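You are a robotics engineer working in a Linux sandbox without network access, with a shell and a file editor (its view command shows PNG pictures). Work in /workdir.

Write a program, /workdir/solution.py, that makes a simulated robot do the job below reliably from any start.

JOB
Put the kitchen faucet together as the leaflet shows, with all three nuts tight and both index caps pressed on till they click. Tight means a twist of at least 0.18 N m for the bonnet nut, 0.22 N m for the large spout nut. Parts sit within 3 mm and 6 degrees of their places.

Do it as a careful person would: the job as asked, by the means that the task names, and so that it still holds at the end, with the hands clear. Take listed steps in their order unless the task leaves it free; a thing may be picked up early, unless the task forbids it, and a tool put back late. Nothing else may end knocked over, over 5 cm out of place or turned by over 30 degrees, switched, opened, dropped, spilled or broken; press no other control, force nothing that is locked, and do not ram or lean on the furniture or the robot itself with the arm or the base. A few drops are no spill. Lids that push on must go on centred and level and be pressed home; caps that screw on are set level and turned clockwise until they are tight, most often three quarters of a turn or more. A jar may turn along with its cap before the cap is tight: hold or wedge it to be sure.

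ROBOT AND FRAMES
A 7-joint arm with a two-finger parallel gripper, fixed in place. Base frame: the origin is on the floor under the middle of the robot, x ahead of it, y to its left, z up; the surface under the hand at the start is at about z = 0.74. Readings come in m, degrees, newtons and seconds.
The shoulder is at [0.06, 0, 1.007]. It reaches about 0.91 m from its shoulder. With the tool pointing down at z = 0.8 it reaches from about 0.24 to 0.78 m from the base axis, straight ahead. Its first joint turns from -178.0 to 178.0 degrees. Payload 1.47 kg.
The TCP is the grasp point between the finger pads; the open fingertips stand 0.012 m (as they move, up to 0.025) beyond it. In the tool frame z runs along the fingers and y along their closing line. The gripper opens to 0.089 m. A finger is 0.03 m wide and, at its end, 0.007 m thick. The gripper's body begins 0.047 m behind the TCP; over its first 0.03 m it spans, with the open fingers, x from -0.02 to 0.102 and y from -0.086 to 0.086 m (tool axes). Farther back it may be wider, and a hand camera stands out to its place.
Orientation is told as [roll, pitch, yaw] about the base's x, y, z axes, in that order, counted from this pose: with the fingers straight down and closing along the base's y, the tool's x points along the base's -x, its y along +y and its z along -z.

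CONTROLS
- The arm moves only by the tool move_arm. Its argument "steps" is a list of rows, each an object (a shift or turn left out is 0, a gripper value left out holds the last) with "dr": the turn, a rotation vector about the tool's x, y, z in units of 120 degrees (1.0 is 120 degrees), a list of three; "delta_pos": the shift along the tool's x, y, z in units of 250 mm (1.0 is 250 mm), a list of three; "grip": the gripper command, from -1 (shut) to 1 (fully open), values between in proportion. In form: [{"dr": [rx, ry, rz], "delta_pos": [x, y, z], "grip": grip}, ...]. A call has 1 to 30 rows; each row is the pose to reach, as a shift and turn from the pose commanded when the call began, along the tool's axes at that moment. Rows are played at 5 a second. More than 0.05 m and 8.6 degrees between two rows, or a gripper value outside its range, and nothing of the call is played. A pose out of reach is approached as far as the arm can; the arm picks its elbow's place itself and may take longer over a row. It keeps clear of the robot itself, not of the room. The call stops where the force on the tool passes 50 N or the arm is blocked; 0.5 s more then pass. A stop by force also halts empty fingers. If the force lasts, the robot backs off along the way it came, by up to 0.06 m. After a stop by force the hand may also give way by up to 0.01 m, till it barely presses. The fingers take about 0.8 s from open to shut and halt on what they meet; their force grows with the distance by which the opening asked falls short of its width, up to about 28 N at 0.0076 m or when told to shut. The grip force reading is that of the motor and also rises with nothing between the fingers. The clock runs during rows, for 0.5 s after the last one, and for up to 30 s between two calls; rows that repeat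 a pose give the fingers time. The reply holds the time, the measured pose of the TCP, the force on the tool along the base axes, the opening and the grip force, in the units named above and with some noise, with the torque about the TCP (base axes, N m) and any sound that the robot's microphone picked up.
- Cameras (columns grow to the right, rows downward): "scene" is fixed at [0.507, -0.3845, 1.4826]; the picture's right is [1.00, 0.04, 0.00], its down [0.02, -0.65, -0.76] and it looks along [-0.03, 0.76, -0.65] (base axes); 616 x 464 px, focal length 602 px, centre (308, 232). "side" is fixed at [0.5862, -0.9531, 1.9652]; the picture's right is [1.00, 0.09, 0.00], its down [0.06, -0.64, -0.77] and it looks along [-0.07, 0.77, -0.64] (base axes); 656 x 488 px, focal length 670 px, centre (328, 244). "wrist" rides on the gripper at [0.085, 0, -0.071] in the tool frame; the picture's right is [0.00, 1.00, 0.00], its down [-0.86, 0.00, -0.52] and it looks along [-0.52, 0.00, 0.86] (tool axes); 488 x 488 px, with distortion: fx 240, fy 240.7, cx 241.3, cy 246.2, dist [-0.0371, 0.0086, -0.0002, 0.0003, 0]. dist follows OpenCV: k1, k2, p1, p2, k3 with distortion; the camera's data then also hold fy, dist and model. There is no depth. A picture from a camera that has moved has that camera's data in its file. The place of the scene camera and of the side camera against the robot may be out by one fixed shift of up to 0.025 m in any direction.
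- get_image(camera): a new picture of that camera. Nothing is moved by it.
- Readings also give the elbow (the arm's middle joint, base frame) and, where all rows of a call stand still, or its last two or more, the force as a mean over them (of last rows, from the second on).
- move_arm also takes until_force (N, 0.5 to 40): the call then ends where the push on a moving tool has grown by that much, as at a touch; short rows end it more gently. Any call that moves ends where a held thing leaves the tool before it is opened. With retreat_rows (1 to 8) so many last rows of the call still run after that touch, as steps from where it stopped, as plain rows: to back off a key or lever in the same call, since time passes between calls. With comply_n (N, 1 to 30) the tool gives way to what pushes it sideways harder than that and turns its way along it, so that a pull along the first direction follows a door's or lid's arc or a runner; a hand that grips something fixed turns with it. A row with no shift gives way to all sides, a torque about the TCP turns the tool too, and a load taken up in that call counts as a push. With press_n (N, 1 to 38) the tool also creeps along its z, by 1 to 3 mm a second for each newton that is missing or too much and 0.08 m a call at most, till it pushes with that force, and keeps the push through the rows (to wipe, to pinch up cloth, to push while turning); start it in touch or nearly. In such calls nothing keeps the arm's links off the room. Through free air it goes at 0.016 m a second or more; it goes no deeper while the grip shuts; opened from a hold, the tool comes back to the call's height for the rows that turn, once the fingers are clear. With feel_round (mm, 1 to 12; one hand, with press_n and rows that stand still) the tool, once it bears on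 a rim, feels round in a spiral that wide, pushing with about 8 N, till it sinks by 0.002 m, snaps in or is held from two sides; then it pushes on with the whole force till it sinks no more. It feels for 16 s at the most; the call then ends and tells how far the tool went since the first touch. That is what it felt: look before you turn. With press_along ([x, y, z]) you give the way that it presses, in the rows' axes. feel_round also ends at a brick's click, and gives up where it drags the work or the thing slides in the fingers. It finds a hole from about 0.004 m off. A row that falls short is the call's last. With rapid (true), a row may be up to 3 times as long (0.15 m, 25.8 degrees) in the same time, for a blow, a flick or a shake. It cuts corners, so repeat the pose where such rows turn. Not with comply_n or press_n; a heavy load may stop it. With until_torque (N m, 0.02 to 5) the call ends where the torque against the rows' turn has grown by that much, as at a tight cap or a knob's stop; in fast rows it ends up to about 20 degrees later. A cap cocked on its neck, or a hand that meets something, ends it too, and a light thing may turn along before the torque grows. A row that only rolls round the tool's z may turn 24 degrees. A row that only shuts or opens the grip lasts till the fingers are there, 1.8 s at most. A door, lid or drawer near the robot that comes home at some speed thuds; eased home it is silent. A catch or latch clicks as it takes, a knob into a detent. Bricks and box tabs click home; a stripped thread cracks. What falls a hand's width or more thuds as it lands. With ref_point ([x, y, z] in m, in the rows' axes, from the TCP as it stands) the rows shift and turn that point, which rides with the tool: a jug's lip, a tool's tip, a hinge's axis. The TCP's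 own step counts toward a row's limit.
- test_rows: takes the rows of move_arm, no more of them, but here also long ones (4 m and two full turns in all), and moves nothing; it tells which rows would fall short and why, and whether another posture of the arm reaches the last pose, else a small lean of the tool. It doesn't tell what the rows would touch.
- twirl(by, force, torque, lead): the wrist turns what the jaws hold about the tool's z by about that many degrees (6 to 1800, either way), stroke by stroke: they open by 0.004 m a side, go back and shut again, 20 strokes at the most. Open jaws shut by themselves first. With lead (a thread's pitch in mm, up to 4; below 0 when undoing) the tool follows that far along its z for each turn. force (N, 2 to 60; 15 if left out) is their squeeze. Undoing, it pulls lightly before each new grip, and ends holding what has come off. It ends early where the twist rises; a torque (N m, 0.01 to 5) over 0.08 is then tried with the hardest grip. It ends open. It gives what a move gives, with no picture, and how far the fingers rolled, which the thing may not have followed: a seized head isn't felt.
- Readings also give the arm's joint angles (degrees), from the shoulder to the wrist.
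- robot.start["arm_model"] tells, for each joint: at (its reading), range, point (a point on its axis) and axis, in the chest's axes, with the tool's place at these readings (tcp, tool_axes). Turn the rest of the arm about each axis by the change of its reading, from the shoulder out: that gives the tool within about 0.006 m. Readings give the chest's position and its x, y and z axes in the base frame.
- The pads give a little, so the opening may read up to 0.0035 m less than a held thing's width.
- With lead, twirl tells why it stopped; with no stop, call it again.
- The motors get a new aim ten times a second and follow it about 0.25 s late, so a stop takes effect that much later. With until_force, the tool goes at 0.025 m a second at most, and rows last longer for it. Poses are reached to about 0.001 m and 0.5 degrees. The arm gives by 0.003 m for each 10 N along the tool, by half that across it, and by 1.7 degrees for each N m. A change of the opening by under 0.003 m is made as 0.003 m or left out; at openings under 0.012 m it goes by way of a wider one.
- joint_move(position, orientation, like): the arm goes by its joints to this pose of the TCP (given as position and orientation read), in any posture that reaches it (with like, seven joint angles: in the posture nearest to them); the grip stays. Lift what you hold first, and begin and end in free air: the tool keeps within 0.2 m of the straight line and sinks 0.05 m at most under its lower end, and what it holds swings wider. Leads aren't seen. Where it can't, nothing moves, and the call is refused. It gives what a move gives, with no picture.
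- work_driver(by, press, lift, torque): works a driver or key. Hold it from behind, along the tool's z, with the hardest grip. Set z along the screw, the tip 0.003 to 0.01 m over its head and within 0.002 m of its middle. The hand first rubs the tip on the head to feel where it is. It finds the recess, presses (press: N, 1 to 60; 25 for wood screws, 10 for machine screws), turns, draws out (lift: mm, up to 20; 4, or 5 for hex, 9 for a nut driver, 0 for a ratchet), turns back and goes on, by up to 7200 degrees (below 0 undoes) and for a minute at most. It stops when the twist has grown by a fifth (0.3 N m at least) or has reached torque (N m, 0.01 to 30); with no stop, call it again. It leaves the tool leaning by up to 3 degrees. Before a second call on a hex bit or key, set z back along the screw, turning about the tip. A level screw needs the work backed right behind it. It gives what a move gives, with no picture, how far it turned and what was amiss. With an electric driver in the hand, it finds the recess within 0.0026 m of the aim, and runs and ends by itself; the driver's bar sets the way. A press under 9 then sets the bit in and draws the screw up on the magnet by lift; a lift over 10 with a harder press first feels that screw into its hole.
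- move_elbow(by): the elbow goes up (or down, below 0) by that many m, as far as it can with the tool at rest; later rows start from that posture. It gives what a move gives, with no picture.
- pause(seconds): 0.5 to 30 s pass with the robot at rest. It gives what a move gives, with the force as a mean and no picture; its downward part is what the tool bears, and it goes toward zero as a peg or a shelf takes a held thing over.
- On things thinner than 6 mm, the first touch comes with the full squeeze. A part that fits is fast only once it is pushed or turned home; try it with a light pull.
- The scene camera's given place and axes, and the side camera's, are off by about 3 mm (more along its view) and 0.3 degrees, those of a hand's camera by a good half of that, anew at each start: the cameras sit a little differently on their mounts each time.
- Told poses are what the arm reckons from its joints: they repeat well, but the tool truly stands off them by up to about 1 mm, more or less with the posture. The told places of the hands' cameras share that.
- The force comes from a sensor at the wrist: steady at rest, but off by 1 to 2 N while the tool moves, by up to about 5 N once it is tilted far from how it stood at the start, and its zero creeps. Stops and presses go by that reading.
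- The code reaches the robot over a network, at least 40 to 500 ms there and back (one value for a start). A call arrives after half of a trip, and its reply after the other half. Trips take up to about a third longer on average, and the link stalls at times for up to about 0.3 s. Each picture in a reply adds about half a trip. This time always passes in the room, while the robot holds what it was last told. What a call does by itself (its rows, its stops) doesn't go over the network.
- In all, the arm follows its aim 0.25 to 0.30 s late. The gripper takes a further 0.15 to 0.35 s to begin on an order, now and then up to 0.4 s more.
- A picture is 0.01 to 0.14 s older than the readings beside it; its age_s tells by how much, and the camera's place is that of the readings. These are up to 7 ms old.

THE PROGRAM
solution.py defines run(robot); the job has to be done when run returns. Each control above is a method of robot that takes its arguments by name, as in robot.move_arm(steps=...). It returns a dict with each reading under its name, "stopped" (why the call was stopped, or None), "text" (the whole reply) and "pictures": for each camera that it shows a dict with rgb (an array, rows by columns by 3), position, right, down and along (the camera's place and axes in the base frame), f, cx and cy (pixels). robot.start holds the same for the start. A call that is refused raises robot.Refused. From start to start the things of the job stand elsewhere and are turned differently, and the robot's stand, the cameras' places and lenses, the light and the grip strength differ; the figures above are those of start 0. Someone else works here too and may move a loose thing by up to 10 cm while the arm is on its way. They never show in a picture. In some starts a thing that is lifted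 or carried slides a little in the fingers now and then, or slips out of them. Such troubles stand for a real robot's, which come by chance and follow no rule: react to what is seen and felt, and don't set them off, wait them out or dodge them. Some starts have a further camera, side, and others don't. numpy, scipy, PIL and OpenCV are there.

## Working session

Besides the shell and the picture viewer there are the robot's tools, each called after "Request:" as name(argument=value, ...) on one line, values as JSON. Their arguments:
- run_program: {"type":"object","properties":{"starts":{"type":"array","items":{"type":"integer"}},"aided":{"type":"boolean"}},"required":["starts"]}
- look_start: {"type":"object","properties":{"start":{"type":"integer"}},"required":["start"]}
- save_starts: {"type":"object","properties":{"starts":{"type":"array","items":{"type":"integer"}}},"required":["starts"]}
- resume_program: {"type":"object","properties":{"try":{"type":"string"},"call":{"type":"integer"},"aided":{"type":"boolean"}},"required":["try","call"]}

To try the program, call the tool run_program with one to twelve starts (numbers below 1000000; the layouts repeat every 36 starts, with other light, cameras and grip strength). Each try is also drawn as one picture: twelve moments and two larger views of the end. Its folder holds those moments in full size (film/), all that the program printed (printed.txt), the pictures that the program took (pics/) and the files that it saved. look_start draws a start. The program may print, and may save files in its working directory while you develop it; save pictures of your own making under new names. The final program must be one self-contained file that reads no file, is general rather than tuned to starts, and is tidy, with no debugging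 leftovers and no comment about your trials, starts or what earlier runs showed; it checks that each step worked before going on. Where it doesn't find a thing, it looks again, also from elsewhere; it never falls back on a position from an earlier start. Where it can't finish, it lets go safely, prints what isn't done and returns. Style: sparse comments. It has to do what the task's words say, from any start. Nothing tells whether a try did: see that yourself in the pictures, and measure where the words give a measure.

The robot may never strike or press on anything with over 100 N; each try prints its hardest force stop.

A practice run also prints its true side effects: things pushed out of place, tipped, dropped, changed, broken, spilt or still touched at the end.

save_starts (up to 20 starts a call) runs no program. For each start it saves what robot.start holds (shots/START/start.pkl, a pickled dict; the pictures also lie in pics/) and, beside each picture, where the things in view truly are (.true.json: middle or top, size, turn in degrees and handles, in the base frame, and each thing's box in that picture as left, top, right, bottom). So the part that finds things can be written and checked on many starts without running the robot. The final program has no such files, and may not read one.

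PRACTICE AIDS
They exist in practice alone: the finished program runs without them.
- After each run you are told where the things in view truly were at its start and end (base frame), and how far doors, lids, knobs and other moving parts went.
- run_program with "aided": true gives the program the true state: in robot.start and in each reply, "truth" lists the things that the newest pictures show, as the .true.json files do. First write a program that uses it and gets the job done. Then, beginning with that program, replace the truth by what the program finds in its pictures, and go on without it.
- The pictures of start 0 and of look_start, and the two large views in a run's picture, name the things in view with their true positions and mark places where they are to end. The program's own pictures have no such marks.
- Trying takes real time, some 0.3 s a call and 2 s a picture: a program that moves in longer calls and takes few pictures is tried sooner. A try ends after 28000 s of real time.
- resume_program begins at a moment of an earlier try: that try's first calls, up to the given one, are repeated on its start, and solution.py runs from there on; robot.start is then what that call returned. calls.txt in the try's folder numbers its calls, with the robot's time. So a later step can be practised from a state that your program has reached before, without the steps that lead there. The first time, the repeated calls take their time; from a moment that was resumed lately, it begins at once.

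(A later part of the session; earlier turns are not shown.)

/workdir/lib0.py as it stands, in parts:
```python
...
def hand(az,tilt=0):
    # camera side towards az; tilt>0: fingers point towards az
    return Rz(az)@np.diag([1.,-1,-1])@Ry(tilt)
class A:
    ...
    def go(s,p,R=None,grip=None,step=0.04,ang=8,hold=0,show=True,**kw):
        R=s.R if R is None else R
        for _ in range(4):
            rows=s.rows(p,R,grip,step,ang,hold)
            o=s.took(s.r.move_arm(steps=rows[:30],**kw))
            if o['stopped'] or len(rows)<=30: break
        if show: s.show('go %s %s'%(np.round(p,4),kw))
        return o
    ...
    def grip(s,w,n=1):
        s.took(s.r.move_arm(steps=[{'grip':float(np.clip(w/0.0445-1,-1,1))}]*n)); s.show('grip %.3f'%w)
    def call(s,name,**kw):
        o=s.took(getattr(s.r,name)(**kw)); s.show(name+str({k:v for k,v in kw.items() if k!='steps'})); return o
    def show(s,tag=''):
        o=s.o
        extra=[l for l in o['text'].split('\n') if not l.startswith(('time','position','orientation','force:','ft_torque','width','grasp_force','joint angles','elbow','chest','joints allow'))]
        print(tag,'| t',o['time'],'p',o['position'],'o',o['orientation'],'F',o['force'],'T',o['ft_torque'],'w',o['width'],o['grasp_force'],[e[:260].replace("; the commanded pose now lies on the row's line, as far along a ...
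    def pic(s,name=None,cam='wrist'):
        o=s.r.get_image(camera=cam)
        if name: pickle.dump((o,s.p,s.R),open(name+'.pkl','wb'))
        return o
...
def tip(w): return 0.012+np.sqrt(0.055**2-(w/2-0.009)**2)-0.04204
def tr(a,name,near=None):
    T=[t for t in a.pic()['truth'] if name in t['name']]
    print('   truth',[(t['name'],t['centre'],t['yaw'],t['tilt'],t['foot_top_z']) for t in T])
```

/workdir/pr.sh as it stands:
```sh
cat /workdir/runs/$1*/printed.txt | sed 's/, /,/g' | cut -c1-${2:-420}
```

```bash
cd /workdir; ./pr.sh 007 520
```

```text
joint_move{'position': [0.44837049096097736,0.22120815280171308,1.0],'orientation': [0.0,0.0,-135.0],'like': [np.float64(29.66498371016173),0,0,100,0,90,0]} | t 3.1 p [0.4484,0.2212,1.0002] o [-0.2,0.1,-134.9] F [0.1,0.0,-0.1] T [0.0,0.01,0.01] w 0.0888 0.0 []
==== hot cartridge
go [0.4315 0.6308 0.7932] {'until_force': 5} | t 10.3 p [0.4319,0.6305,0.7938] o [0.0,15.3,-120.8] F [0.4,-0.3,0.2] T [0.04,0.06,0.02] w 0.0423 0.2 []
grip 0.000 | t 12.4 p [0.4317,0.6306,0.7942] o [0.0,15.3,-120.8] F [0.3,-0.1,0.5] T [-0.01,0.05,0.02] w 0.0252 28.0 ['mean force: [0.27,-0.06,0.19]']
   truth [('hot cartridge',[0.434,0.635,0.903],-83.0,1,[0.865,0.94])]
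go [0.4664 0.3952 0.8962] {} | t 19.6 p [0.4663,0.3942,0.8959] o [-0.1,15.3,-120.9] F [0.2,0.0,-0.2] T [-0.03,0.04,0.01] w 0.0252 28.1 []
go [0.4664 0.3952 0.8732] {} | t 20.9 p [0.4665,0.3949,0.8728] o [-0.3,14.6,-121.4] F [0.2,0.1,-0.4] T [-0.02,0.04,0.01] w 0.0252 27.8 []
move_arm{'press_n': 15,'feel_round': 3,'press_along': [-0.2520693582431137,0.005066890215976658,0.9676959053640998]} | t 38.5 p [0.4684,0.3979,0.8614] o [-0.3,14.8,-119.8] F [-4.3,-2.3,7.6] T [-0.05,0.17,0.14] w 0.0252 27.7 ['mean force: [-1.05,0.33,7.44]','the tool went since the first touch: [0.0013,0.0019,-0.0075]']
   truth [('hot cartridge',[0.471,0.402,0.845],-83.0,4,[0.807,0.883])]
grip 0.041 | t 40.7 p [0.4683,0.3979,0.8613] o [-0.4,14.8,-119.9] F [0.3,0.1,0.2] T [-0.02,0.04,0.01] w 0.0411 0.1 ['mean force: [0.38,0.01,0.33]']
   truth [('hot cartridge',[0.471,0.402,0.845],-83.0,4,[0.807,0.883])]
==== cold cartridge
go [0.389  0.391  0.7928] {'until_force': 5} | t 50.4 p [0.3898,0.3917,0.7999] o [-0.3,0.0,135.0] F [0.5,0.3,0.5] T [-0.04,0.08,0.01] w 0.0411 0.1 ['stopped in row 1: TOUCH']
grip 0.000 | t 52.1 p [0.3897,0.3914,0.8011] o [-0.3,-0.1,135.0] F [0.5,0.5,3.2] T [-0.05,0.03,0.0] w 0.0081 27.7 ['mean force: [0.42,0.32,2.24]']
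   truth [('cold cartridge',[0.389,0.391,0.894],-98.0,0,[0.857,0.931])]
go [0.6124 0.2556 0.8958] {} | t 59.0 p [0.6128,0.2552,0.8962] o [0.0,-0.1,-134.7] F [0.5,-0.2,-0.7] T [0.03,0.07,0.0] w 0.0081 27.7 []
go [0.6124 0.2556 0.8728] {} | t 60.4 p [0.6128,0.2569,0.8748] o [0.0,0.2,-135.1] F [1.0,2.1,3.3] T [-0.01,-0.02,-0.01] w 0.0081 28.2 []
move_arm{'press_n': 15,'feel_round': 3,'press_along': [-0.003490651415223732,0.0,0.9999939076577904]} | t 73.7 p [0.616,0.259,0.8684] o [-0.7,-2.8,-135.2] F [0.9,0.1,0.6] T [0.0,0.01,-0.02] w 0.0081 27.6 ['mean force: [0.41,0.15,8.01]','the tool went since the first touch: [0.0033,0.0022,-0.0065]','stopped in row 5: it sank and bears again,or is held from two sides; the commanded pose is now the measured one']
   truth [('cold cartridge',[0.614,0.258,0.844],-8.0,3,[0.806,0.882])]
grip 0.041 | t 75.7 p [0.6159,0.259,0.8683] o [-0.7,-2.8,-135.2] F [0.3,0.3,0.2] T [-0.06,0.02,0.01] w 0.0408 0.2 ['mean force: [0.29,0.04,0.28]']
   truth [('cold cartridge',[0.614,0.258,0.844],-8.0,3,[0.806,0.882])]
==== spout bushing
go [0.484  0.208  0.7874] {'until_force': 5} | t 83.3 p [0.4842,0.208,0.7877] o [0.1,-0.3,-135.2] F [0.6,0.1,0.1] T [-0.02,0.09,0.0] w 0.0489 0.0 []
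grip 0.000 | t 85.3 p [0.4843,0.208,0.788] o [0.1,-0.2,-135.2] F [0.4,0.2,0.5] T [-0.02,0.05,0.0] w 0.0333 28.2 ['mean force: [0.41,0.21,0.2]']
   truth [('spout bushing',[0.484,0.208,0.888],122.0,0,[0.872,0.904])]
go [0.5406 0.3275 0.8904] {} | t 90.6 p [0.5403,0.3272,0.8905] o [0.2,-0.1,-135.2] F [0.3,0.4,0.4] T [-0.07,0.04,-0.01] w 0.0333 27.9 []
go [0.5406 0.3275 0.8674] {} | t 92.0 p [0.5406,0.3277,0.8672] o [-0.3,0.0,-134.7] F [0.5,0.2,0.0] T [-0.04,0.07,0.01] w 0.0333 27.5 []
move_arm{'press_n': 15,'feel_round': 3,'press_along': [0.0,0.00523596383141958,0.9999862922474267]} | t 101.6 p [0.541,0.3283,0.8433] o [-0.5,-1.8,-133.8] F [0.5,0.2,0.6] T [0.01,0.04,0.01] w 0.0324 27.9 ['mean force: [-0.51,0.61,7.93]','the tool went since the first touch: [0.0,0.0004,-0.0226]','stopped in row 5: it sank and bears again,or is held from two sides; the commanded pose is now the measured one']
   truth [('spout bushing',[0.541,0.328,0.812],119.0,0,[0.796,0.828])]
grip 0.048 | t 103.5 p [0.5411,0.3283,0.8433] o [-0.5,-1.8,-133.8] F [0.0,0.1,0.1] T [-0.01,0.0,0.01] w 0.0477 0.1 ['mean force: [0.05,0.16,0.34]']
   truth [('spout bushing',[0.541,0.328,0.812],119.0,0,[0.796,0.828])]
==== bonnet nut2
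go [0.464  0.14   0.7691] {'until_force': 5} | t 111.6 p [0.4639,0.1402,0.7695] o [0.1,-0.3,-130.2] F [0.3,-0.1,0.5] T [0.01,0.05,0.01] w 0.0525 0.0 []
grip 0.000 | t 113.7 p [0.464,0.1396,0.7697] o [0.1,-0.2,-130.2] F [0.0,0.1,0.3] T [-0.01,0.0,0.01] w 0.0372 27.7 ['mean force: [0.08,0.08,0.36]']
   truth [('bonnet nut',[0.417,0.547,0.752],-176.0,0,[0.74,0.764]),('bonnet nut',[0.464,0.14,0.902],-39.0,0,[0.89,0.914])]
go [0.6124 0.2556 0.8721] {} | t 119.4 p [0.6159,0.2585,0.8869] o [0.3,1.2,-135.0] F [-1.0,0.2,17.7] T [0.09,-0.04,0.01] w 0.0372 27.8 []
go [0.6124 0.2556 0.8491] {} | t 120.8 p [0.6095,0.2535,0.8373] o [0.1,-0.8,-135.0] F [3.3,3.0,3.7] T [0.02,0.07,0.01] w 0.0369 26.3 []
move_arm{'press_n': 8,'feel_round': 3,'press_along': [0.01396218033914527,-0.0017451582382867533,0.9999010010710562]} | t 127.3 p [0.6119,0.2548,0.8367] o [-0.7,-1.1,-134.6] F [-0.5,0.4,1.6] T [-0.02,0.01,0.0] w 0.0369 26.7 ['mean force: [-0.47,0.9,8.01]','the tool went since the first touch: [0.0025,0.0013,-0.0006]','stopped in row 5: it sank and bears again,or is held from two sides; the commanded pose is now the measured one']
   truth [('bonnet nut',[0.417,0.547,0.752],-176.0,0,[0.74,0.764]),('bonnet nut',[0.613,0.256,0.829],-45.0,4,[0.815,0.842])]
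twirl{'by': 360,'force': 20,'lead': 1.5,'torque': 0.25} | t 148.6 p [0.6139,0.2572,0.8368] o [0.6,1.1,45.1] F [0.1,0.1,0.4] T [-0.01,0.01,0.0] w 0.0552 0.1 ['mean force: [0.02,0.22,0.82]','fingers rolled: 360.0','strokes: 3']
   truth [('bonnet nut',[0.417,0.547,0.752],-176.0,0,[0.74,0.764]),('bonnet nut',[0.613,0.257,0.828],-44.0,1,[0.815,0.84])]
twirl{'by': 720,'force': 20,'lead': 1.5,'torque': 0.25} | t 202.3 p [0.6129,0.257,0.8368] o [0.9,1.4,44.9] F [0.0,-0.1,0.1] T [0.02,0.0,0.0] w 0.0549 0.1 ['mean force: [0.22,0.09,0.27]','fingers rolled: 720.0','strokes: 5']
   truth [('bonnet nut',[0.417,0.547,0.752],-176.0,0,[0.74,0.764]),('bonnet nut',[0.613,0.257,0.828],-45.0,1,[0.815,0.84])]
```

```bash
cd /workdir; sed -n 58,70p runs/007*/calls.txt; cat > solution.py <<'E'
import sys; sys.path.insert(0,'/workdir')
from lib0 import *
HOT,MID,COLD=np.array([0.4689,0.3994]),np.array([0.5406,0.3275]),np.array([0.6124,0.2556])
def run(robot):
    a=A(robot); y=-45
    T={'bonnet nut2':dict(centre=[.464,.14,.752],yaw=-40)}
    R=hand(y+90)
    for xy,c in((HOT,[.471,.402]),(COLD,[.614,.258])):
        a.go([*a.p[:2],.93],show=False); a.go([*c,.93],R,grip=.02/.0445-1,hold=1,show=False)
        a.go([*c,.868],R,hold=1); a.grip(0.012)
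        a.go([*xy,.868],R,hold=1)
        a.go([*xy,.85],R,until_force=3)
        for k in range(14):
            a.call('move_arm',steps=[{'delta_pos':[0,0,.0015/.25]}]*3)
            if a.o['force'][2]>30: break
        tr(a,'cartridge')
        a.go(a.p+[0,0,.012],show=False); a.grip(.03); a.go(a.p+[0,0,.05],hold=1); a.pic('c%d'%(xy[0]*100)); tr(a,'cartridge')
    def pick(n,w,tipz,az,tilt=0):
        print('====',n)
        c=np.array(T[n]['centre']); R=hand(az,tilt); c[2]=tipz; c=c-R[:,2]*(tip(w)-(.006 if tilt else 0)); c[2]+=.006 if tilt else 0
        a.go([a.p[0],a.p[1],0.92],show=False)
        a.go([c[0],c[1],0.92],R,grip=(w+.016)/.0445-1,show=False)
        a.go(c+[0,0,.02],R,hold=1,show=False)
        a.go(c,R,until_force=5)
        a.grip(0); a.pic(n+'_g')
        a.go([c[0],c[1],0.92],R,hold=1,show=False); a.pic(n+'_h'); tr(a,n.rstrip('2'))
        return c-np.r_[T[n]['centre'][:2],.74]
    n='bonnet nut2'; off=pick(n,.037,.745,T[n]['yaw']+90)
    p=np.r_[COLD,.818]+off
    a.go([*COLD,.93],R,hold=1); a.go(p+[0,0,.045],R,hold=1); a.pic('n0')
    a.go(p+[0,0,-.01],R,until_force=4); tr(a,'bonnet')
    a.call('move_arm',steps=[{}]*5,press_n=8,feel_round=2);tr(a,'bonnet')
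    for k in range(5):
        a.call('twirl',by=180,force=20,lead=1.5,torque=0.25); a.pic(n+'_c%d'%k); tr(a,'bonnet')
E
```

```text
58 103.5 s move_arm
59 104.8 s move_arm
60 105.0 s get_image
61 105.2 s get_image
62 106.3 s move_arm
63 108.4 s move_arm
64 110.1 s move_arm
65 111.6 s move_arm
66 113.7 s move_arm
67 113.9 s get_image
68 115.7 s move_arm
69 115.8 s get_image
70 116.1 s get_image
```

Request:
resume_program(try="007_start0", call=59, aided=true)

```text
start 0: the program ran to its end; ended at 302 s after 83 calls; force stops 0; side effects: none; picture: runs/008_start0/film.png
truly, at the start (base frame, m): hot cartridge middle [0.434, 0.635, 0.777], turned -82.0 degrees; faucet knob middle [0.247, 0.4, 0.752], turned -109.0 degrees; cold cartridge middle [0.389, 0.391, 0.777], turned -98.0 degrees; faucet knob middle [0.546, 0.166, 0.752], turned 4.0 degrees; spout bushing middle [0.484, 0.208, 0.756], turned 122.0 degrees; gooseneck spout middle [0.71, 0.101, 0.852], turned -45.0 degrees; bonnet nut middle [0.417, 0.547, 0.752], turned -176.0 degrees; hot index cap middle [0.306, 0.603, 0.747], turned 79.0 degrees; bonnet nut middle [0.464, 0.14, 0.752], turned -40.0 degrees; cold index cap middle [0.56, 0.09, 0.747], turned -165.0 degrees; large spout nut middle [0.405, 0.283, 0.751], turned -150.0 degrees; faucet leaflet middle [0.677, 0.431, 0.873], turned -45.0 degrees
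truly, at the end (base frame, m): hot cartridge middle [0.471, 0.403, 0.841], turned -83.0 degrees; faucet knob middle [0.247, 0.4, 0.752], turned -109.0 degrees; cold cartridge middle [0.613, 0.258, 0.832], turned -9.0 degrees; faucet knob middle [0.546, 0.166, 0.752], turned 4.0 degrees; spout bushing middle [0.541, 0.328, 0.812], turned 119.0 degrees; gooseneck spout middle [0.71, 0.101, 0.852], turned -45.0 degrees; bonnet nut middle [0.417, 0.547, 0.752], turned -176.0 degrees; hot index cap middle [0.306, 0.603, 0.747], turned 79.0 degrees; bonnet nut middle [0.613, 0.257, 0.823], turned 134.0 degrees; cold index cap middle [0.56, 0.09, 0.747], turned -165.0 degrees; large spout nut middle [0.405, 0.283, 0.751], turned -150.0 degrees; faucet leaflet middle [0.677, 0.431, 0.873], turned -45.0 degrees
truly, parts that move: vise jaw slides from 0 (shut) to 33 (open) mm: 0 at the start, 0 to 0 on the way, 0 at the end
4, 0.764]), ('bonnet nut', [0.613, 0.256, 0.861], -45.0, 0, [0.849, 0.873])]
move_arm{'press_n': 8, 'feel_round': 2} | t 190.0 p [0.6141, 0.2578, 0.8475] o [0.0, -0.4, -135.1] F [0.0, 0.0, 0.5] T [-0.03, 0.0, 0.01] w 0.0369 27.9 ['mean force: [-0.74, -0.15, 5.01]', 'the tool went since the first touch: [0.0007, 0.0017, -0.031]', 'stopped in row 5: it sank and bears again, or is held from two sides; the commanded pose is now the measured one']
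   truth [('bonnet nut', [0.417, 0.547, 0.752], -176.0, 0, [0.74, 0.764]), ('bonnet nut', [0.614, 0.258, 0.83], -45.0, 1, [0.818, 0.842])]
twirl{'by': 180, 'force': 20, 'lead': 1.5, 'torque': 0.25} | t 198.6 p [0.613, 0.2572, 0.8465] o [0.0, 0.4, 44.8] F [-0.1, 0.2, 0.0] T [-0.02, -0.01, 0.01] w 0.0552 0.1 ['mean force: [-0.05, 0.14, -0.04]', 'fingers rolled: 180.0', 'strokes: 2']
   truth [('bonnet nut', [0.417, 0.547, 0.752], -176.0, 0, [0.74, 0.764]), ('bonnet nut', [0.613, 0.257, 0.826], 135.0, 0, [0.814, 0.838])]
twirl{'by': 180, 'force': 20, 'lead': 1.5, 'torque': 0.25} | t 224.5 p [0.6131, 0.2569, 0.8451] o [0.7, 0.1, 44.7] F [-0.1, 0.3, 0.4] T [-0.05, -0.01, 0.01] w 0.0552 0.2 ['mean force: [0.12, 0.01, 0.27]', 'fingers rolled: 180.0', 'strokes: 3']
   truth [('bonnet nut', [0.417, 0.547, 0.752], -176.0, 0, [0.74, 0.764]), ('bonnet nut', [0.613, 0.257, 0.825], -45.0, 0, [0.813, 0.837])]
twirl{'by': 180, 'force': 20, 'lead': 1.5, 'torque': 0.25} | t 250.2 p [0.6122, 0.2563, 0.8446] o [0.6, -0.3, 44.5] F [0.0, 0.2, 0.1] T [-0.03, 0.0, 0.01] w 0.0552 0.1 ['mean force: [-0.39, 0.13, 0.16]', 'fingers rolled: 180.0', 'strokes: 3']
   truth [('bonnet nut', [0.417, 0.547, 0.752], -176.0, 0, [0.74, 0.764]), ('bonnet nut', [0.613, 0.257, 0.825], 134.0, 0, [0.813, 0.837])]
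twirl{'by': 180, 'force': 20, 'lead': 1.5, 'torque': 0.25} | t 275.7 p [0.613, 0.257, 0.8437] o [-0.4, -0.5, 44.4] F [-0.1, 0.0, 0.5] T [0.0, -0.01, 0.0] w 0.0552 0.1 ['mean force: [0.05, 0.08, 0.31]', 'fingers rolled: 180.0', 'strokes: 3']
   truth [('bonnet nut', [0.417, 0.547, 0.752], -176.0, 0, [0.74, 0.764]), ('bonnet nut', [0.613, 0.257, 0.824], -46.0, 0, [0.812, 0.836])]
twirl{'by': 180, 'force': 20, 'lead': 1.5, 'torque': 0.25} | t 301.9 p [0.613, 0.2576, 0.8431] o [-0.8, 0.0, 44.5] F [0.0, 0.0, 0.7] T [-0.01, 0.0, 0.0] w 0.0552 0.1 ['mean force: [-0.06, 0.02, 0.41]', 'fingers rolled: 180.0', 'strokes: 3']
   truth [('bonnet nut', [0.417, 0.547, 0.752], -176.0, 0, [0.74, 0.764]), ('bonnet nut', [0.613, 0.257, 0.823], 134.0, 0, [0.811, 0.835])]
```

```bash
cd /workdir; ./pr.sh 008 330
```

```text
go [0.471 0.402 0.868] {} | t 108.7 p [0.4714,0.4022,0.8687] o [-0.1,0.3,-135.0] F [0.3,1.4,2.5] T [0.03,0.02,-0.01] w 0.0195 0.4 []
grip 0.012 | t 110.1 p [0.4716,0.4019,0.8692] o [0.3,-0.1,-135.1] F [-0.1,0.0,3.8] T [-0.02,0.02,0.0] w 0.012 0.6 ['mean force: [-0.02,0.38,3.53]']
go [0.4689 0.3994 0.868 ] {} | t 111.2 p [0.4703,0.3996,0.869] o [0.0,0.5,-135.1] F [1.3,1.9,4.5] T [0.01,-0.01,0.0] w 0.0117 0.0 []
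go [0.4689 0.3994 0.85  ] {'until_force': 3} | t 112.3 p [0.4698,0.3991,0.8688] o [0.0,0.1,-135.1] F [-0.3,-0.1,2.1] T [-0.02,0.02,0.01] w 0.0117 0.0 ['stopped in row 1: TOUCH']
move_arm{} | t 113.6 p [0.47,0.3992,0.8688] o [0.0,0.3,-135.1] F [0.4,0.2,2.5] T [0.03,0.0,0.0] w 0.0117 0.1 ['mean force: [0.3,0.24,2.39]']
move_arm{} | t 115.0 p [0.47,0.3992,0.8688] o [0.0,0.3,-135.1] F [-0.7,-1.2,6.1] T [-0.03,0.1,0.0] w 0.0117 0.0 ['mean force: [-0.77,-0.98,5.93]']
move_arm{} | t 116.3 p [0.4699,0.3992,0.8688] o [0.0,0.4,-135.1] F [0.0,-1.1,7.0] T [-0.04,0.06,0.01] w 0.0117 0.1 ['mean force: [-0.01,-1.11,7.22]']
move_arm{} | t 117.7 p [0.47,0.3994,0.8687] o [0.0,0.3,-135.1] F [-2.6,-2.6,11.2] T [-0.11,0.13,0.0] w 0.0117 0.0 ['mean force: [-2.41,-2.72,10.71]']
move_arm{} | t 119.0 p [0.47,0.3995,0.8687] o [0.0,0.4,-135.1] F [-1.5,-2.8,12.0] T [-0.09,0.14,0.0] w 0.012 0.1 ['mean force: [-1.67,-2.76,11.91]']
move_arm{} | t 120.3 p [0.4702,0.4,0.8686] o [0.1,0.5,-135.1] F [-1.9,-3.0,14.7] T [-0.15,0.16,0.01] w 0.012 0.8 ['mean force: [-2.05,-3.1,14.4]']
move_arm{} | t 121.6 p [0.4703,0.4001,0.8686] o [0.0,0.5,-135.1] F [-2.6,-2.7,15.9] T [-0.16,0.17,0.01] w 0.012 0.3 ['mean force: [-2.67,-2.96,16.0]']
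move_arm{} | t 122.9 p [0.4701,0.4004,0.8683] o [0.0,0.5,-135.1] F [-4.0,-4.2,19.3] T [-0.18,0.21,0.03] w 0.012 0.7 ['mean force: [-3.91,-4.18,18.9]']
move_arm{} | t 124.2 p [0.4701,0.4005,0.8683] o [0.0,0.5,-135.0] F [-4.6,-4.9,20.8] T [-0.19,0.23,0.03] w 0.012 0.7 ['mean force: [-4.58,-4.97,20.89]']
move_arm{} | t 125.6 p [0.4705,0.4006,0.867] o [0.0,0.5,-135.0] F [-4.7,-4.7,21.6] T [-0.29,0.25,0.03] w 0.012 1.2 ['mean force: [-4.44,-4.74,21.16]']
move_arm{} | t 127.0 p [0.4705,0.4008,0.8665] o [0.1,0.5,-135.0] F [-5.5,-6.1,23.4] T [-0.24,0.27,0.04] w 0.0123 1.0 ['mean force: [-5.43,-5.87,23.21]']
move_arm{} | t 128.3 p [0.4703,0.4009,0.8664] o [0.1,0.5,-135.0] F [-6.0,-6.6,24.3] T [-0.24,0.26,0.05] w 0.0123 0.5 ['mean force: [-5.95,-6.45,24.18]']
move_arm{} | t 129.6 p [0.4702,0.4009,0.8662] o [0.1,0.5,-135.0] F [-7.2,-7.7,27.3] T [-0.31,0.3,0.05] w 0.0123 1.1 ['mean force: [-7.14,-7.78,27.32]']
move_arm{} | t 130.9 p [0.4702,0.4009,0.866] o [0.1,0.5,-135.0] F [-7.6,-8.3,29.1] T [-0.33,0.35,0.06] w 0.0123 1.1 ['mean force: [-7.76,-8.46,29.01]']
   truth [('hot cartridge',[0.471,0.403,0.841],-83.0,6,[0.803,0.88]),('cold cartridge',[0.614,0.258,0.844],-8.0,3,[0.806,0.882])]
grip 0.030 | t 134.3 p [0.4699,0.4006,0.8662] o [0.1,0.4,-135.0] F [0.4,0.0,0.1] T [0.0,0.06,0.01] w 0.03 0.0 ['mean force: [0.36,0.2,0.39]']
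go [0.4699 0.4006 0.9162] {} | t 135.6 p [0.4699,0.3995,0.9098] o [0.1,0.5,-135.0] F [0.1,-0.1,0.1] T [0.02,0.01,-0.01] w 0.03 0.1 []
   truth [('hot cartridge',[0.471,0.403,0.841],-83.0,6,[0.803,0.88]),('cold cartridge',[0.614,0.258,0.844],-8.0,3,[0.806,0.882])]
go [0.614 0.258 0.868] {} | t 140.8 p [0.6138,0.2576,0.8685] o [0.2,-0.1,-134.8] F [-0.1,-0.1,0.5] T [0.02,0.02,0.01] w 0.0201 0.4 []
grip 0.012 | t 142.1 p [0.614,0.2576,0.8688] o [0.2,-0.1,-134.8] F [0.0,-0.1,0.9] T [0.06,-0.01,0.01] w 0.012 0.1 ['mean force: [0.0,0.19,0.58]']
go [0.6124 0.2556 0.868 ] {} | t 143.2 p [0.6122,0.2559,0.8688] o [0.2,0.0,-135.3] F [0.9,1.2,2.6] T [0.03,0.05,-0.01] w 0.012 0.4 []
go [0.6124 0.2556 0.85  ] {'until_force': 3} | t 144.3 p [0.612,0.2556,0.8687] o [0.2,-0.1,-135.3] F [-0.1,0.3,1.7] T [-0.02,0.07,0.01] w 0.012 0.6 ['stopped in row 1: TOUCH']
move_arm{} | t 145.6 p [0.6129,0.256,0.8685] o [0.2,0.0,-135.3] F [0.0,-0.2,3.5] T [0.02,0.09,0.02] w 0.012 0.2 ['mean force: [-0.22,-0.21,3.05]']
move_arm{} | t 146.9 p [0.6129,0.256,0.8684] o [0.2,-0.1,-135.3] F [-1.6,-0.7,4.9] T [-0.04,0.19,0.02] w 0.012 0.5 ['mean force: [-1.74,-1.01,5.07]']
move_arm{} | t 148.3 p [0.6131,0.256,0.8684] o [0.2,0.0,-135.3] F [-2.6,-1.1,6.6] T [-0.01,0.15,0.03] w 0.012 0.6 ['mean force: [-2.35,-1.23,6.44]']
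move_arm{} | t 149.6 p [0.6132,0.2562,0.8683] o [0.1,0.0,-135.3] F [-3.8,-1.7,9.2] T [-0.01,0.22,0.03] w 0.012 0.6 ['mean force: [-3.71,-1.82,9.2]']
move_arm{} | t 150.9 p [0.613,0.2565,0.8682] o [0.2,0.1,-135.3] F [-2.7,-1.7,10.2] T [0.01,0.23,0.01] w 0.012 0.5 ['mean force: [-2.91,-1.68,10.16]']
move_arm{} | t 152.2 p [0.6132,0.2566,0.8681] o [0.1,0.1,-135.3] F [-5.4,-1.6,13.5] T [-0.05,0.3,0.01] w 0.012 0.9 ['mean force: [-5.4,-1.87,13.18]']
move_arm{} | t 153.6 p [0.6131,0.2567,0.868] o [0.2,0.2,-135.3] F [-4.0,-1.4,14.4] T [-0.03,0.3,0.0] w 0.012 0.9 ['mean force: [-4.34,-1.63,14.31]']
move_arm{} | t 154.9 p [0.6131,0.2568,0.8679] o [0.3,0.2,-135.3] F [-4.8,-1.9,15.7] T [-0.03,0.29,0.0] w 0.012 1.0 ['mean force: [-4.87,-1.97,15.67]']
move_arm{} | t 156.2 p [0.6134,0.2571,0.8669] o [0.3,0.3,-135.3] F [-4.8,-1.5,16.5] T [-0.07,0.25,0.0] w 0.012 0.1 ['mean force: [-4.84,-1.65,16.44]']
move_arm{} | t 157.6 p [0.6135,0.257,0.8668] o [0.3,0.2,-135.3] F [-6.5,-2.7,18.4] T [-0.05,0.3,0.0] w 0.012 0.4 ['mean force: [-6.45,-2.59,18.51]']
move_arm{} | t 158.9 p [0.6135,0.257,0.8667] o [0.2,0.2,-135.3] F [-7.2,-3.0,19.9] T [-0.08,0.35,-0.01] w 0.012 0.6 ['mean force: [-7.28,-3.02,20.02]']
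move_arm{} | t 160.2 p [0.6135,0.2569,0.8665] o [0.2,0.2,-135.3] F [-8.7,-3.6,22.6] T [-0.11,0.39,-0.01] w 0.0123 0.9 ['mean force: [-8.81,-3.81,22.9]']
move_arm{} | t 161.6 p [0.6135,0.257,0.866] o [0.2,0.2,-135.4] F [-9.7,-4.1,24.7] T [-0.1,0.4,-0.02] w 0.0123 0.7 ['mean force: [-9.58,-4.21,24.39]']
move_arm{} | t 162.9 p [0.6126,0.2565,0.8575] o [0.2,0.0,-135.3] F [-6.8,-2.8,15.3] T [-0.1,0.27,0.01] w 0.012 0.7 ['mean force: [-7.26,-2.95,17.18]']
   truth [('hot cartridge',[0.471,0.403,0.841],-83.0,6,[0.803,0.88]),('cold cartridge',[0.614,0.258,0.833],-10.0,3,[0.795,0.871])]
grip 0.030 | t 165.7 p [0.6128,0.2553,0.8595] o [0.2,-0.1,-135.3] F [0.3,0.5,0.3] T [-0.07,0.05,0.01] w 0.03 0.0 ['mean force: [0.27,0.34,0.2]']
go [0.6128 0.2553 0.9095] {} | t 167.0 p [0.6126,0.2551,0.9098] o [0.2,0.0,-135.3] F [0.4,0.0,0.4] T [0.0,0.06,0.0] w 0.03 0.1 []
   truth [('hot cartridge',[0.471,0.403,0.841],-83.0,6,[0.803,0.88]),('cold cartridge',[0.614,0.258,0.833],-10.0,3,[0.795,0.871])]
==== bonnet nut2
go [0.464  0.14   0.7691] {'until_force': 5} | t 173.5 p [0.464,0.14,0.7691] o [0.2,-0.1,-130.0] F [0.1,0.1,0.0] T [-0.01,0.02,0.01] w 0.0528 0.0 []
grip 0.000 | t 174.8 p [0.4635,0.1398,0.7698] o [-0.3,-0.2,-130.0] F [-0.7,-0.2,0.2] T [0.0,-0.09,0.0] w 0.0369 28.0 ['mean force: [-0.07,-0.01,0.45]']
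   truth [('bonnet nut',[0.417,0.547,0.752],-176.0,0,[0.74,0.764]),('bonnet nut',[0.464,0.14,0.902],-40.0,0,[0.89,0.914])]
go [0.6124 0.2556 0.93  ] {} | t 179.3 p [0.6119,0.2554,0.9296] o [0.2,-0.1,-135.1] F [0.0,0.0,-0.5] T [0.0,0.0,0.0] w 0.0369 27.6 []
go [0.6124 0.2556 0.8921] {} | t 180.6 p [0.6126,0.2553,0.8921] o [-0.2,0.1,-135.1] F [0.0,0.1,-0.1] T [-0.02,0.0,0.0] w 0.0369 28.1 []
go [0.6124 0.2556 0.8371] {'until_force': 4} | t 182.6 p [0.613,0.2559,0.8785] o [-0.2,0.1,-135.1] F [-0.1,-0.5,0.7] T [0.03,0.02,0.01] w 0.0369 27.8 ['stopped in row 1: TOUCH']
   truth [('bonnet nut',[0.417,0.547,0.752],-176.0,0,[0.74,0.764]),('bonnet nut',[0.613,0.256,0.861],-45.0,0,[0.849,0.873])]
move_arm{'press_n': 8,'feel_round': 2} | t 190.0 p [0.6141,0.2578,0.8475] o [0.0,-0.4,-135.1] F [0.0,0.0,0.5] T [-0.03,0.0,0.01] w 0.0369 27.9 ['mean force: [-0.74,-0.15,5.01]','the tool went since the first touch: [0.0007,0.0017,-0.031]','stopped in row 5: it sank and bears again,or is held from two sides; the commanded pose is
   truth [('bonnet nut',[0.417,0.547,0.752],-176.0,0,[0.74,0.764]),('bonnet nut',[0.614,0.258,0.83],-45.0,1,[0.818,0.842])]
twirl{'by': 180,'force': 20,'lead': 1.5,'torque': 0.25} | t 198.6 p [0.613,0.2572,0.8465] o [0.0,0.4,44.8] F [-0.1,0.2,0.0] T [-0.02,-0.01,0.01] w 0.0552 0.1 ['mean force: [-0.05,0.14,-0.04]','fingers rolled: 180.0','strokes: 2']
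   truth [('bonnet nut',[0.417,0.547,0.752],-176.0,0,[0.74,0.764]),('bonnet nut',[0.613,0.257,0.826],135.0,0,[0.814,0.838])]
twirl{'by': 180,'force': 20,'lead': 1.5,'torque': 0.25} | t 224.5 p [0.6131,0.2569,0.8451] o [0.7,0.1,44.7] F [-0.1,0.3,0.4] T [-0.05,-0.01,0.01] w 0.0552 0.2 ['mean force: [0.12,0.01,0.27]','fingers rolled: 180.0','strokes: 3']
   truth [('bonnet nut',[0.417,0.547,0.752],-176.0,0,[0.74,0.764]),('bonnet nut',[0.613,0.257,0.825],-45.0,0,[0.813,0.837])]
twirl{'by': 180,'force': 20,'lead': 1.5,'torque': 0.25} | t 250.2 p [0.6122,0.2563,0.8446] o [0.6,-0.3,44.5] F [0.0,0.2,0.1] T [-0.03,0.0,0.01] w 0.0552 0.1 ['mean force: [-0.39,0.13,0.16]','fingers rolled: 180.0','strokes: 3']
   truth [('bonnet nut',[0.417,0.547,0.752],-176.0,0,[0.74,0.764]),('bonnet nut',[0.613,0.257,0.825],134.0,0,[0.813,0.837])]
twirl{'by': 180,'force': 20,'lead': 1.5,'torque': 0.25} | t 275.7 p [0.613,0.257,0.8437] o [-0.4,-0.5,44.4] F [-0.1,0.0,0.5] T [0.0,-0.01,0.0] w 0.0552 0.1 ['mean force: [0.05,0.08,0.31]','fingers rolled: 180.0','strokes: 3']
   truth [('bonnet nut',[0.417,0.547,0.752],-176.0,0,[0.74,0.764]),('bonnet nut',[0.613,0.257,0.824],-46.0,0,[0.812,0.836])]
twirl{'by': 180,'force': 20,'lead': 1.5,'torque': 0.25} | t 301.9 p [0.613,0.2576,0.8431] o [-0.8,0.0,44.5] F [0.0,0.0,0.7] T [-0.01,0.0,0.0] w 0.0552 0.1 ['mean force: [-0.06,0.02,0.41]','fingers rolled: 180.0','strokes: 3']
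   truth [('bonnet nut',[0.417,0.547,0.752],-176.0,0,[0.74,0.764]),('bonnet nut',[0.613,0.257,0.823],134.0,0,[0.811,0.835])]
```

```bash
cd /workdir; sed -n 24,36p runs/007*/calls.txt; cat > solution.py <<'E'
import sys; sys.path.insert(0,'/workdir')
from lib0 import *
HOT,MID,COLD=np.array([0.4689,0.3994]),np.array([0.5406,0.3275]),np.array([0.6124,0.2556])
def run(robot):
    a=A(robot); y=-45; R=hand(y+90)
    a.show()
    for dx,dy in [(0,0),(1,1),(.5,.5),(1,0),(0,1),(1.5,1.5),(.5,1.5),(1.5,.5),(-.5,.5),(.5,-.5),(.5,1)]:
        xy=COLD+np.array([dx,dy])/1000
        a.go([*xy,.9],R,show=False); a.go([*xy,.884],R,hold=1,show=False)
        p0=a.p.copy()
        a.go([*xy,.85],R,until_force=4,step=.002,show=False)
        print(dx,dy,'above',((p0[:2]-COLD)*1000).round(1),'at',((a.p[:2]-COLD)*1000).round(1),'bottom',round(a.p[2]-.061,4),a.o['force'],a.o['orientation']); tr(a,'cold cartridge')
E
```

```text
24 48.6 s move_arm
25 50.4 s move_arm
26 52.1 s move_arm
27 52.2 s get_image
28 53.9 s move_arm
29 54.1 s get_image
30 54.3 s get_image
31 57.7 s move_arm
32 59.0 s move_arm
33 59.1 s get_image
34 60.4 s move_arm
35 73.7 s move_arm
36 73.8 s get_image
```

Request:
resume_program(try="007_start0", call=33, aided=true)

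```text
start 0: the program ran to its end; ended at 119 s after 44 calls; force stops 0; side effects: faucet cold is still touched; picture: runs/009_start0/film.png
truly, at the start (base frame, m): hot cartridge middle [0.434, 0.635, 0.777], turned -82.0 degrees; faucet knob middle [0.247, 0.4, 0.752], turned -109.0 degrees; cold cartridge middle [0.389, 0.391, 0.777], turned -98.0 degrees; faucet knob middle [0.546, 0.166, 0.752], turned 4.0 degrees; spout bushing middle [0.484, 0.208, 0.756], turned 122.0 degrees; gooseneck spout middle [0.71, 0.101, 0.852], turned -45.0 degrees; bonnet nut middle [0.417, 0.547, 0.752], turned -176.0 degrees; hot index cap middle [0.306, 0.603, 0.747], turned 79.0 degrees; bonnet nut middle [0.464, 0.14, 0.752], turned -40.0 degrees; cold index cap middle [0.56, 0.09, 0.747], turned -165.0 degrees; large spout nut middle [0.405, 0.283, 0.751], turned -150.0 degrees; faucet leaflet middle [0.677, 0.431, 0.873], turned -45.0 degrees
truly, at the end (base frame, m): hot cartridge middle [0.471, 0.402, 0.845], turned -83.0 degrees; faucet knob middle [0.247, 0.4, 0.752], turned -109.0 degrees; cold cartridge middle [0.612, 0.256, 0.852], turned -9.0 degrees; faucet knob middle [0.546, 0.166, 0.752], turned 4.0 degrees; spout bushing middle [0.484, 0.208, 0.756], turned 122.0 degrees; gooseneck spout middle [0.71, 0.101, 0.852], turned -45.0 degrees; bonnet nut middle [0.417, 0.547, 0.752], turned -176.0 degrees; hot index cap middle [0.306, 0.603, 0.747], turned 79.0 degrees; bonnet nut middle [0.464, 0.14, 0.752], turned -40.0 degrees; cold index cap middle [0.56, 0.09, 0.747], turned -165.0 degrees; large spout nut middle [0.405, 0.283, 0.751], turned -150.0 degrees; faucet leaflet middle [0.677, 0.431, 0.873], turned -45.0 degrees
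truly, parts that move: vise jaw slides from 0 (shut) to 33 (open) mm: 0 at the start, 0 to 0 on the way, 0 at the end
 | t 59.1 p [0.6129, 0.2552, 0.8962] o [0.0, -0.1, -134.7] F [0.5, -0.1, -0.6] T [0.02, 0.08, 0.0] w 0.0081 28.3 ['taken']
0 0 above [0.7 0.5] at [0.7 0.7] bottom 0.8152 [0.3, 0.4, 0.5] [-0.1, 0.5, -135.1]
   truth [('cold cartridge', [0.613, 0.256, 0.852], -8.0, 1, [0.815, 0.889])]
1 1 above [0.9 1.1] at [0.9 1.5] bottom 0.8154 [0.6, 0.1, 0.6] [0.1, 0.1, -135.1]
   truth [('cold cartridge', [0.613, 0.257, 0.852], -8.0, 1, [0.815, 0.889])]
0.5 0.5 above [0.9 0.2] at [0.8 0.6] bottom 0.8149 [0.3, 0.5, 0.7] [-0.2, 0.0, -135.1]
   truth [('cold cartridge', [0.613, 0.256, 0.852], -8.0, 1, [0.814, 0.889])]
1 0 above [1.4 0.4] at [0.8 0.4] bottom 0.8153 [0.0, 0.7, 0.7] [-0.3, 0.1, -135.1]
   truth [('cold cartridge', [0.613, 0.256, 0.852], -8.0, 1, [0.815, 0.889])]
0 1 above [0.4 0.8] at [0.2 1. ] bottom 0.8151 [0.0, -0.2, 0.6] [-0.3, -0.1, -135.1]
   truth [('cold cartridge', [0.612, 0.256, 0.852], -8.0, 1, [0.814, 0.889])]
1.5 1.5 above [1.6 1.1] at [1.4 1.5] bottom 0.8171 [-0.2, -0.1, 0.2] [-0.3, -0.1, -134.6]
   truth [('cold cartridge', [0.613, 0.257, 0.854], -8.0, 1, [0.816, 0.891])]
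0.5 1.5 above [0.2 1.3] at [0.2 1.7] bottom 0.8151 [0.6, 0.3, 0.6] [0.4, -0.1, -135.1]
   truth [('cold cartridge', [0.612, 0.257, 0.852], -8.0, 2, [0.815, 0.889])]
1.5 0.5 above [1.4 0.5] at [1.1 1.1] bottom 0.8168 [-0.4, 0.2, 0.0] [-0.1, -0.1, -135.0]
   truth [('cold cartridge', [0.613, 0.256, 0.854], -8.0, 2, [0.816, 0.891])]
-0.5 0.5 above [-0.6 -0.1] at [-0.4  0.7] bottom 0.8149 [-0.1, 0.0, 0.7] [0.1, 0.1, -134.9]
   truth [('cold cartridge', [0.612, 0.256, 0.852], -8.0, 2, [0.814, 0.889])]
0.5 -0.5 above [ 0.4 -0.6] at [0.3 0.2] bottom 0.8153 [0.3, 0.2, 0.6] [0.0, 0.1, -134.9]
   truth [('cold cartridge', [0.612, 0.256, 0.852], -8.0, 2, [0.814, 0.889])]
0.5 1 above [-0.3  1.6] at [-0.1  1.1] bottom 0.8155 [0.6, 0.2, 0.4] [0.1, 0.0, -135.4]
   truth [('cold cartridge', [0.612, 0.256, 0.852], -9.0, 2, [0.814, 0.889])]
```

```bash
cd /workdir; cat > solution.py <<'E'
import sys; sys.path.insert(0,'/workdir')
from lib0 import *
HOT,MID,COLD=np.array([0.4689,0.3994]),np.array([0.5406,0.3275]),np.array([0.6124,0.2556])
def run(robot):
    a=A(robot); y=-45; R=hand(y+90)
    xy=COLD+np.array([.3,.8])/1000
    a.go([*xy,.9],R,show=False); a.go([*xy,.884],R,hold=1,show=False)
    a.go([*xy,.85],R,until_force=4,step=.002)
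    for N in (3,5,8,12,16,20,25,30,36):
        try:
            a.call('move_arm',steps=[{}]*12,press_n=N,comply_n=2)
        except robot.Refused as e:
            print(e); a.call('move_arm',steps=[{}]*12,press_n=N)
        tr(a,'cold cartridge')
    a.pic('z')
    for k in range(12):
        a.call('move_arm',steps=[{'delta_pos':[0,0,-.003/.25]}]*3)
    tr(a,'cold cartridge')
E
```

```text
(no output)
```

Request:
resume_program(try="007_start0", call=33, aided=true)

```text
start 0: the program ran to its end; ended at 111 s after 35 calls; force stops 0; side effects: faucet cold is still touched; picture: runs/010_start0/film.png
truly, at the start (base frame, m): hot cartridge middle [0.434, 0.635, 0.777], turned -82.0 degrees; faucet knob middle [0.247, 0.4, 0.752], turned -109.0 degrees; cold cartridge middle [0.389, 0.391, 0.777], turned -98.0 degrees; faucet knob middle [0.546, 0.166, 0.752], turned 4.0 degrees; spout bushing middle [0.484, 0.208, 0.756], turned 122.0 degrees; gooseneck spout middle [0.71, 0.101, 0.852], turned -45.0 degrees; bonnet nut middle [0.417, 0.547, 0.752], turned -176.0 degrees; hot index cap middle [0.306, 0.603, 0.747], turned 79.0 degrees; bonnet nut middle [0.464, 0.14, 0.752], turned -40.0 degrees; cold index cap middle [0.56, 0.09, 0.747], turned -165.0 degrees; large spout nut middle [0.405, 0.283, 0.751], turned -150.0 degrees; faucet leaflet middle [0.677, 0.431, 0.873], turned -45.0 degrees
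truly, at the end (base frame, m): hot cartridge middle [0.471, 0.402, 0.845], turned -83.0 degrees; faucet knob middle [0.247, 0.4, 0.752], turned -109.0 degrees; cold cartridge middle [0.612, 0.256, 0.832], turned -10.0 degrees; faucet knob middle [0.546, 0.166, 0.752], turned 4.0 degrees; spout bushing middle [0.484, 0.208, 0.756], turned 122.0 degrees; gooseneck spout middle [0.71, 0.101, 0.852], turned -45.0 degrees; bonnet nut middle [0.417, 0.547, 0.752], turned -176.0 degrees; hot index cap middle [0.306, 0.603, 0.747], turned 79.0 degrees; bonnet nut middle [0.464, 0.14, 0.752], turned -40.0 degrees; cold index cap middle [0.56, 0.09, 0.747], turned -165.0 degrees; large spout nut middle [0.405, 0.283, 0.751], turned -150.0 degrees; faucet leaflet middle [0.677, 0.431, 0.873], turned -45.0 degrees
mply_n': 2} | t 90.4 p [0.6134, 0.2574, 0.855] o [0.3, 0.9, -134.7] F [-1.0, -0.8, 30.0] T [-0.14, 0.41, 0.01] w 0.0081 28.0 ['mean force: [-1.22, -0.78, 29.04]']
   truth [('cold cartridge', [0.613, 0.257, 0.831], -8.0, 0, [0.794, 0.868])]
move_arm{'press_n': 36, 'comply_n': 2} | t 93.8 p [0.6134, 0.2573, 0.855] o [0.2, 1.1, -134.8] F [1.2, 0.6, 34.7] T [-0.23, 0.51, 0.01] w 0.0081 27.9 ['mean force: [-1.33, -0.64, 34.56]']
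   truth [('cold cartridge', [0.613, 0.257, 0.831], -8.0, 0, [0.794, 0.868])]
move_arm{} | t 95.7 p [0.6134, 0.2573, 0.855] o [0.2, 1.1, -134.8] F [2.5, 1.1, 31.3] T [-0.14, 0.38, 0.0] w 0.0081 27.9 ['mean force: [2.64, 1.25, 31.24]']
move_arm{} | t 97.0 p [0.6134, 0.2572, 0.855] o [0.3, 1.2, -134.8] F [4.8, 2.3, 26.6] T [-0.09, 0.28, -0.01] w 0.0081 27.8 ['mean force: [4.97, 2.44, 26.74]']
move_arm{} | t 98.4 p [0.6133, 0.2572, 0.855] o [0.3, 1.2, -134.8] F [7.4, 3.6, 22.2] T [-0.05, 0.23, 0.01] w 0.0081 27.9 ['mean force: [7.34, 3.59, 22.21]']
move_arm{} | t 99.7 p [0.6132, 0.2572, 0.8551] o [0.3, 1.3, -134.8] F [9.2, 4.5, 17.7] T [0.02, 0.07, -0.01] w 0.0081 27.3 ['mean force: [9.1, 4.5, 17.75]']
move_arm{} | t 101.0 p [0.6132, 0.2571, 0.8551] o [0.3, 1.3, -134.8] F [8.9, 5.0, 13.9] T [0.07, -0.1, -0.04] w 0.0081 28.1 ['mean force: [9.25, 5.12, 13.9]']
move_arm{} | t 102.4 p [0.6125, 0.257, 0.8553] o [0.3, 1.4, -134.7] F [10.1, 5.7, 10.0] T [0.08, -0.21, 0.01] w 0.0081 27.7 ['mean force: [10.07, 5.56, 9.79]']
move_arm{} | t 103.7 p [0.612, 0.2569, 0.8553] o [0.3, 1.3, -134.7] F [12.0, 6.4, 5.3] T [0.15, -0.27, 0.0] w 0.0081 28.4 ['mean force: [12.08, 6.52, 5.14]']
move_arm{} | t 105.0 p [0.612, 0.2569, 0.8553] o [0.3, 1.2, -134.7] F [13.3, 6.4, 0.8] T [0.18, -0.34, 0.02] w 0.0081 27.7 ['mean force: [13.4, 6.5, 1.08]']
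move_arm{} | t 106.3 p [0.6119, 0.2568, 0.8554] o [0.3, 1.3, -134.8] F [15.6, 7.4, -3.3] T [0.24, -0.42, 0.01] w 0.0081 28.3 ['mean force: [15.43, 7.46, -3.31]']
move_arm{} | t 107.7 p [0.6114, 0.2559, 0.8561] o [0.3, 1.0, -134.8] F [15.6, 6.9, -6.0] T [0.18, -0.39, 0.01] w 0.0081 28.2 ['mean force: [15.97, 7.13, -6.26]']
move_arm{} | t 109.0 p [0.6115, 0.2559, 0.8561] o [0.2, 0.9, -134.8] F [17.4, 7.4, -9.8] T [0.24, -0.37, 0.03] w 0.0081 27.6 ['mean force: [17.07, 7.59, -9.96]']
move_arm{} | t 110.3 p [0.6115, 0.2558, 0.8562] o [0.1, 0.9, -134.8] F [19.5, 8.9, -14.2] T [0.23, -0.45, 0.02] w 0.0081 27.5 ['mean force: [19.55, 8.88, -14.53]']
   truth [('cold cartridge', [0.612, 0.256, 0.832], -10.0, 3, [0.794, 0.87])]
```

```bash
cd /workdir; ./pr.sh 010 330 | head -24
```

```text
go [0.6127 0.2564 0.85  ] {'until_force': 4} | t 63.4 p [0.6128,0.2565,0.8763] o [-0.1,0.4,-135.2] F [0.5,0.4,0.1] T [-0.03,0.05,0.01] w 0.0081 28.1 ['stopped in row 7: TOUCH']
move_arm{'press_n': 3,'comply_n': 2} | t 66.5 p [0.6129,0.257,0.8762] o [0.1,0.0,-134.7] F [1.1,-0.2,2.8] T [0.0,-0.02,0.0] w 0.0081 27.7 ['mean force: [1.33,0.33,2.62]']
   truth [('cold cartridge',[0.613,0.257,0.852],-8.0,0,[0.815,0.889])]
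move_arm{'press_n': 5,'comply_n': 2} | t 69.9 p [0.6129,0.257,0.8762] o [0.1,-0.1,-134.7] F [0.7,-0.1,4.4] T [-0.08,0.06,0.0] w 0.0081 28.3 ['mean force: [0.6,-0.22,4.27]']
   truth [('cold cartridge',[0.613,0.257,0.852],-8.0,0,[0.815,0.889])]
move_arm{'press_n': 8,'comply_n': 2} | t 73.3 p [0.613,0.257,0.8761] o [0.1,-0.1,-134.7] F [-0.6,-1.0,7.7] T [-0.08,0.12,0.01] w 0.0081 27.9 ['mean force: [-0.65,-0.83,7.19]']
   truth [('cold cartridge',[0.613,0.257,0.852],-8.0,0,[0.815,0.889])]
move_arm{'press_n': 12,'comply_n': 2} | t 76.8 p [0.6133,0.2573,0.871] o [0.1,0.2,-134.6] F [-1.0,-0.6,10.9] T [-0.06,0.08,0.0] w 0.0081 27.6 ['mean force: [-0.67,-0.53,9.66]']
   truth [('cold cartridge',[0.613,0.257,0.847],-8.0,0,[0.81,0.884])]
move_arm{'press_n': 16,'comply_n': 2} | t 80.1 p [0.6133,0.2576,0.8664] o [0.3,0.4,-134.7] F [-0.3,-0.9,13.6] T [-0.06,0.09,0.01] w 0.0081 28.5 ['mean force: [-1.14,-0.85,13.67]']
   truth [('cold cartridge',[0.613,0.257,0.842],-8.0,0,[0.805,0.879])]
move_arm{'press_n': 20,'comply_n': 2} | t 83.6 p [0.6135,0.2575,0.8551] o [0.2,0.5,-134.7] F [-1.1,-0.6,19.0] T [-0.11,0.21,0.0] w 0.0081 28.1 ['mean force: [-1.54,-1.23,15.94]']
   truth [('cold cartridge',[0.613,0.257,0.831],-8.0,0,[0.794,0.868])]
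move_arm{'press_n': 25,'comply_n': 2} | t 87.0 p [0.6135,0.2574,0.855] o [0.2,0.7,-134.7] F [0.1,0.0,24.6] T [-0.11,0.34,-0.01] w 0.0081 27.9 ['mean force: [-1.54,-0.57,23.79]']
   truth [('cold cartridge',[0.613,0.257,0.831],-8.0,0,[0.794,0.868])]
move_arm{'press_n': 30,'comply_n': 2} | t 90.4 p [0.6134,0.2574,0.855] o [0.3,0.9,-134.7] F [-1.0,-0.8,30.0] T [-0.14,0.41,0.01] w 0.0081 28.0 ['mean force: [-1.22,-0.78,29.04]']
   truth [('cold cartridge',[0.613,0.257,0.831],-8.0,0,[0.794,0.868])]
move_arm{'press_n': 36,'comply_n': 2} | t 93.8 p [0.6134,0.2573,0.855] o [0.2,1.1,-134.8] F [1.2,0.6,34.7] T [-0.23,0.51,0.01] w 0.0081 27.9 ['mean force: [-1.33,-0.64,34.56]']
   truth [('cold cartridge',[0.613,0.257,0.831],-8.0,0,[0.794,0.868])]
move_arm{} | t 95.7 p [0.6134,0.2573,0.855] o [0.2,1.1,-134.8] F [2.5,1.1,31.3] T [-0.14,0.38,0.0] w 0.0081 27.9 ['mean force: [2.64,1.25,31.24]']
move_arm{} | t 97.0 p [0.6134,0.2572,0.855] o [0.3,1.2,-134.8] F [4.8,2.3,26.6] T [-0.09,0.28,-0.01] w 0.0081 27.8 ['mean force: [4.97,2.44,26.74]']
move_arm{} | t 98.4 p [0.6133,0.2572,0.855] o [0.3,1.2,-134.8] F [7.4,3.6,22.2] T [-0.05,0.23,0.01] w 0.0081 27.9 ['mean force: [7.34,3.59,22.21]']
move_arm{} | t 99.7 p [0.6132,0.2572,0.8551] o [0.3,1.3,-134.8] F [9.2,4.5,17.7] T [0.02,0.07,-0.01] w 0.0081 27.3 ['mean force: [9.1,4.5,17.75]']
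move_arm{} | t 101.0 p [0.6132,0.2571,0.8551] o [0.3,1.3,-134.8] F [8.9,5.0,13.9] T [0.07,-0.1,-0.04] w 0.0081 28.1 ['mean force: [9.25,5.12,13.9]']
```

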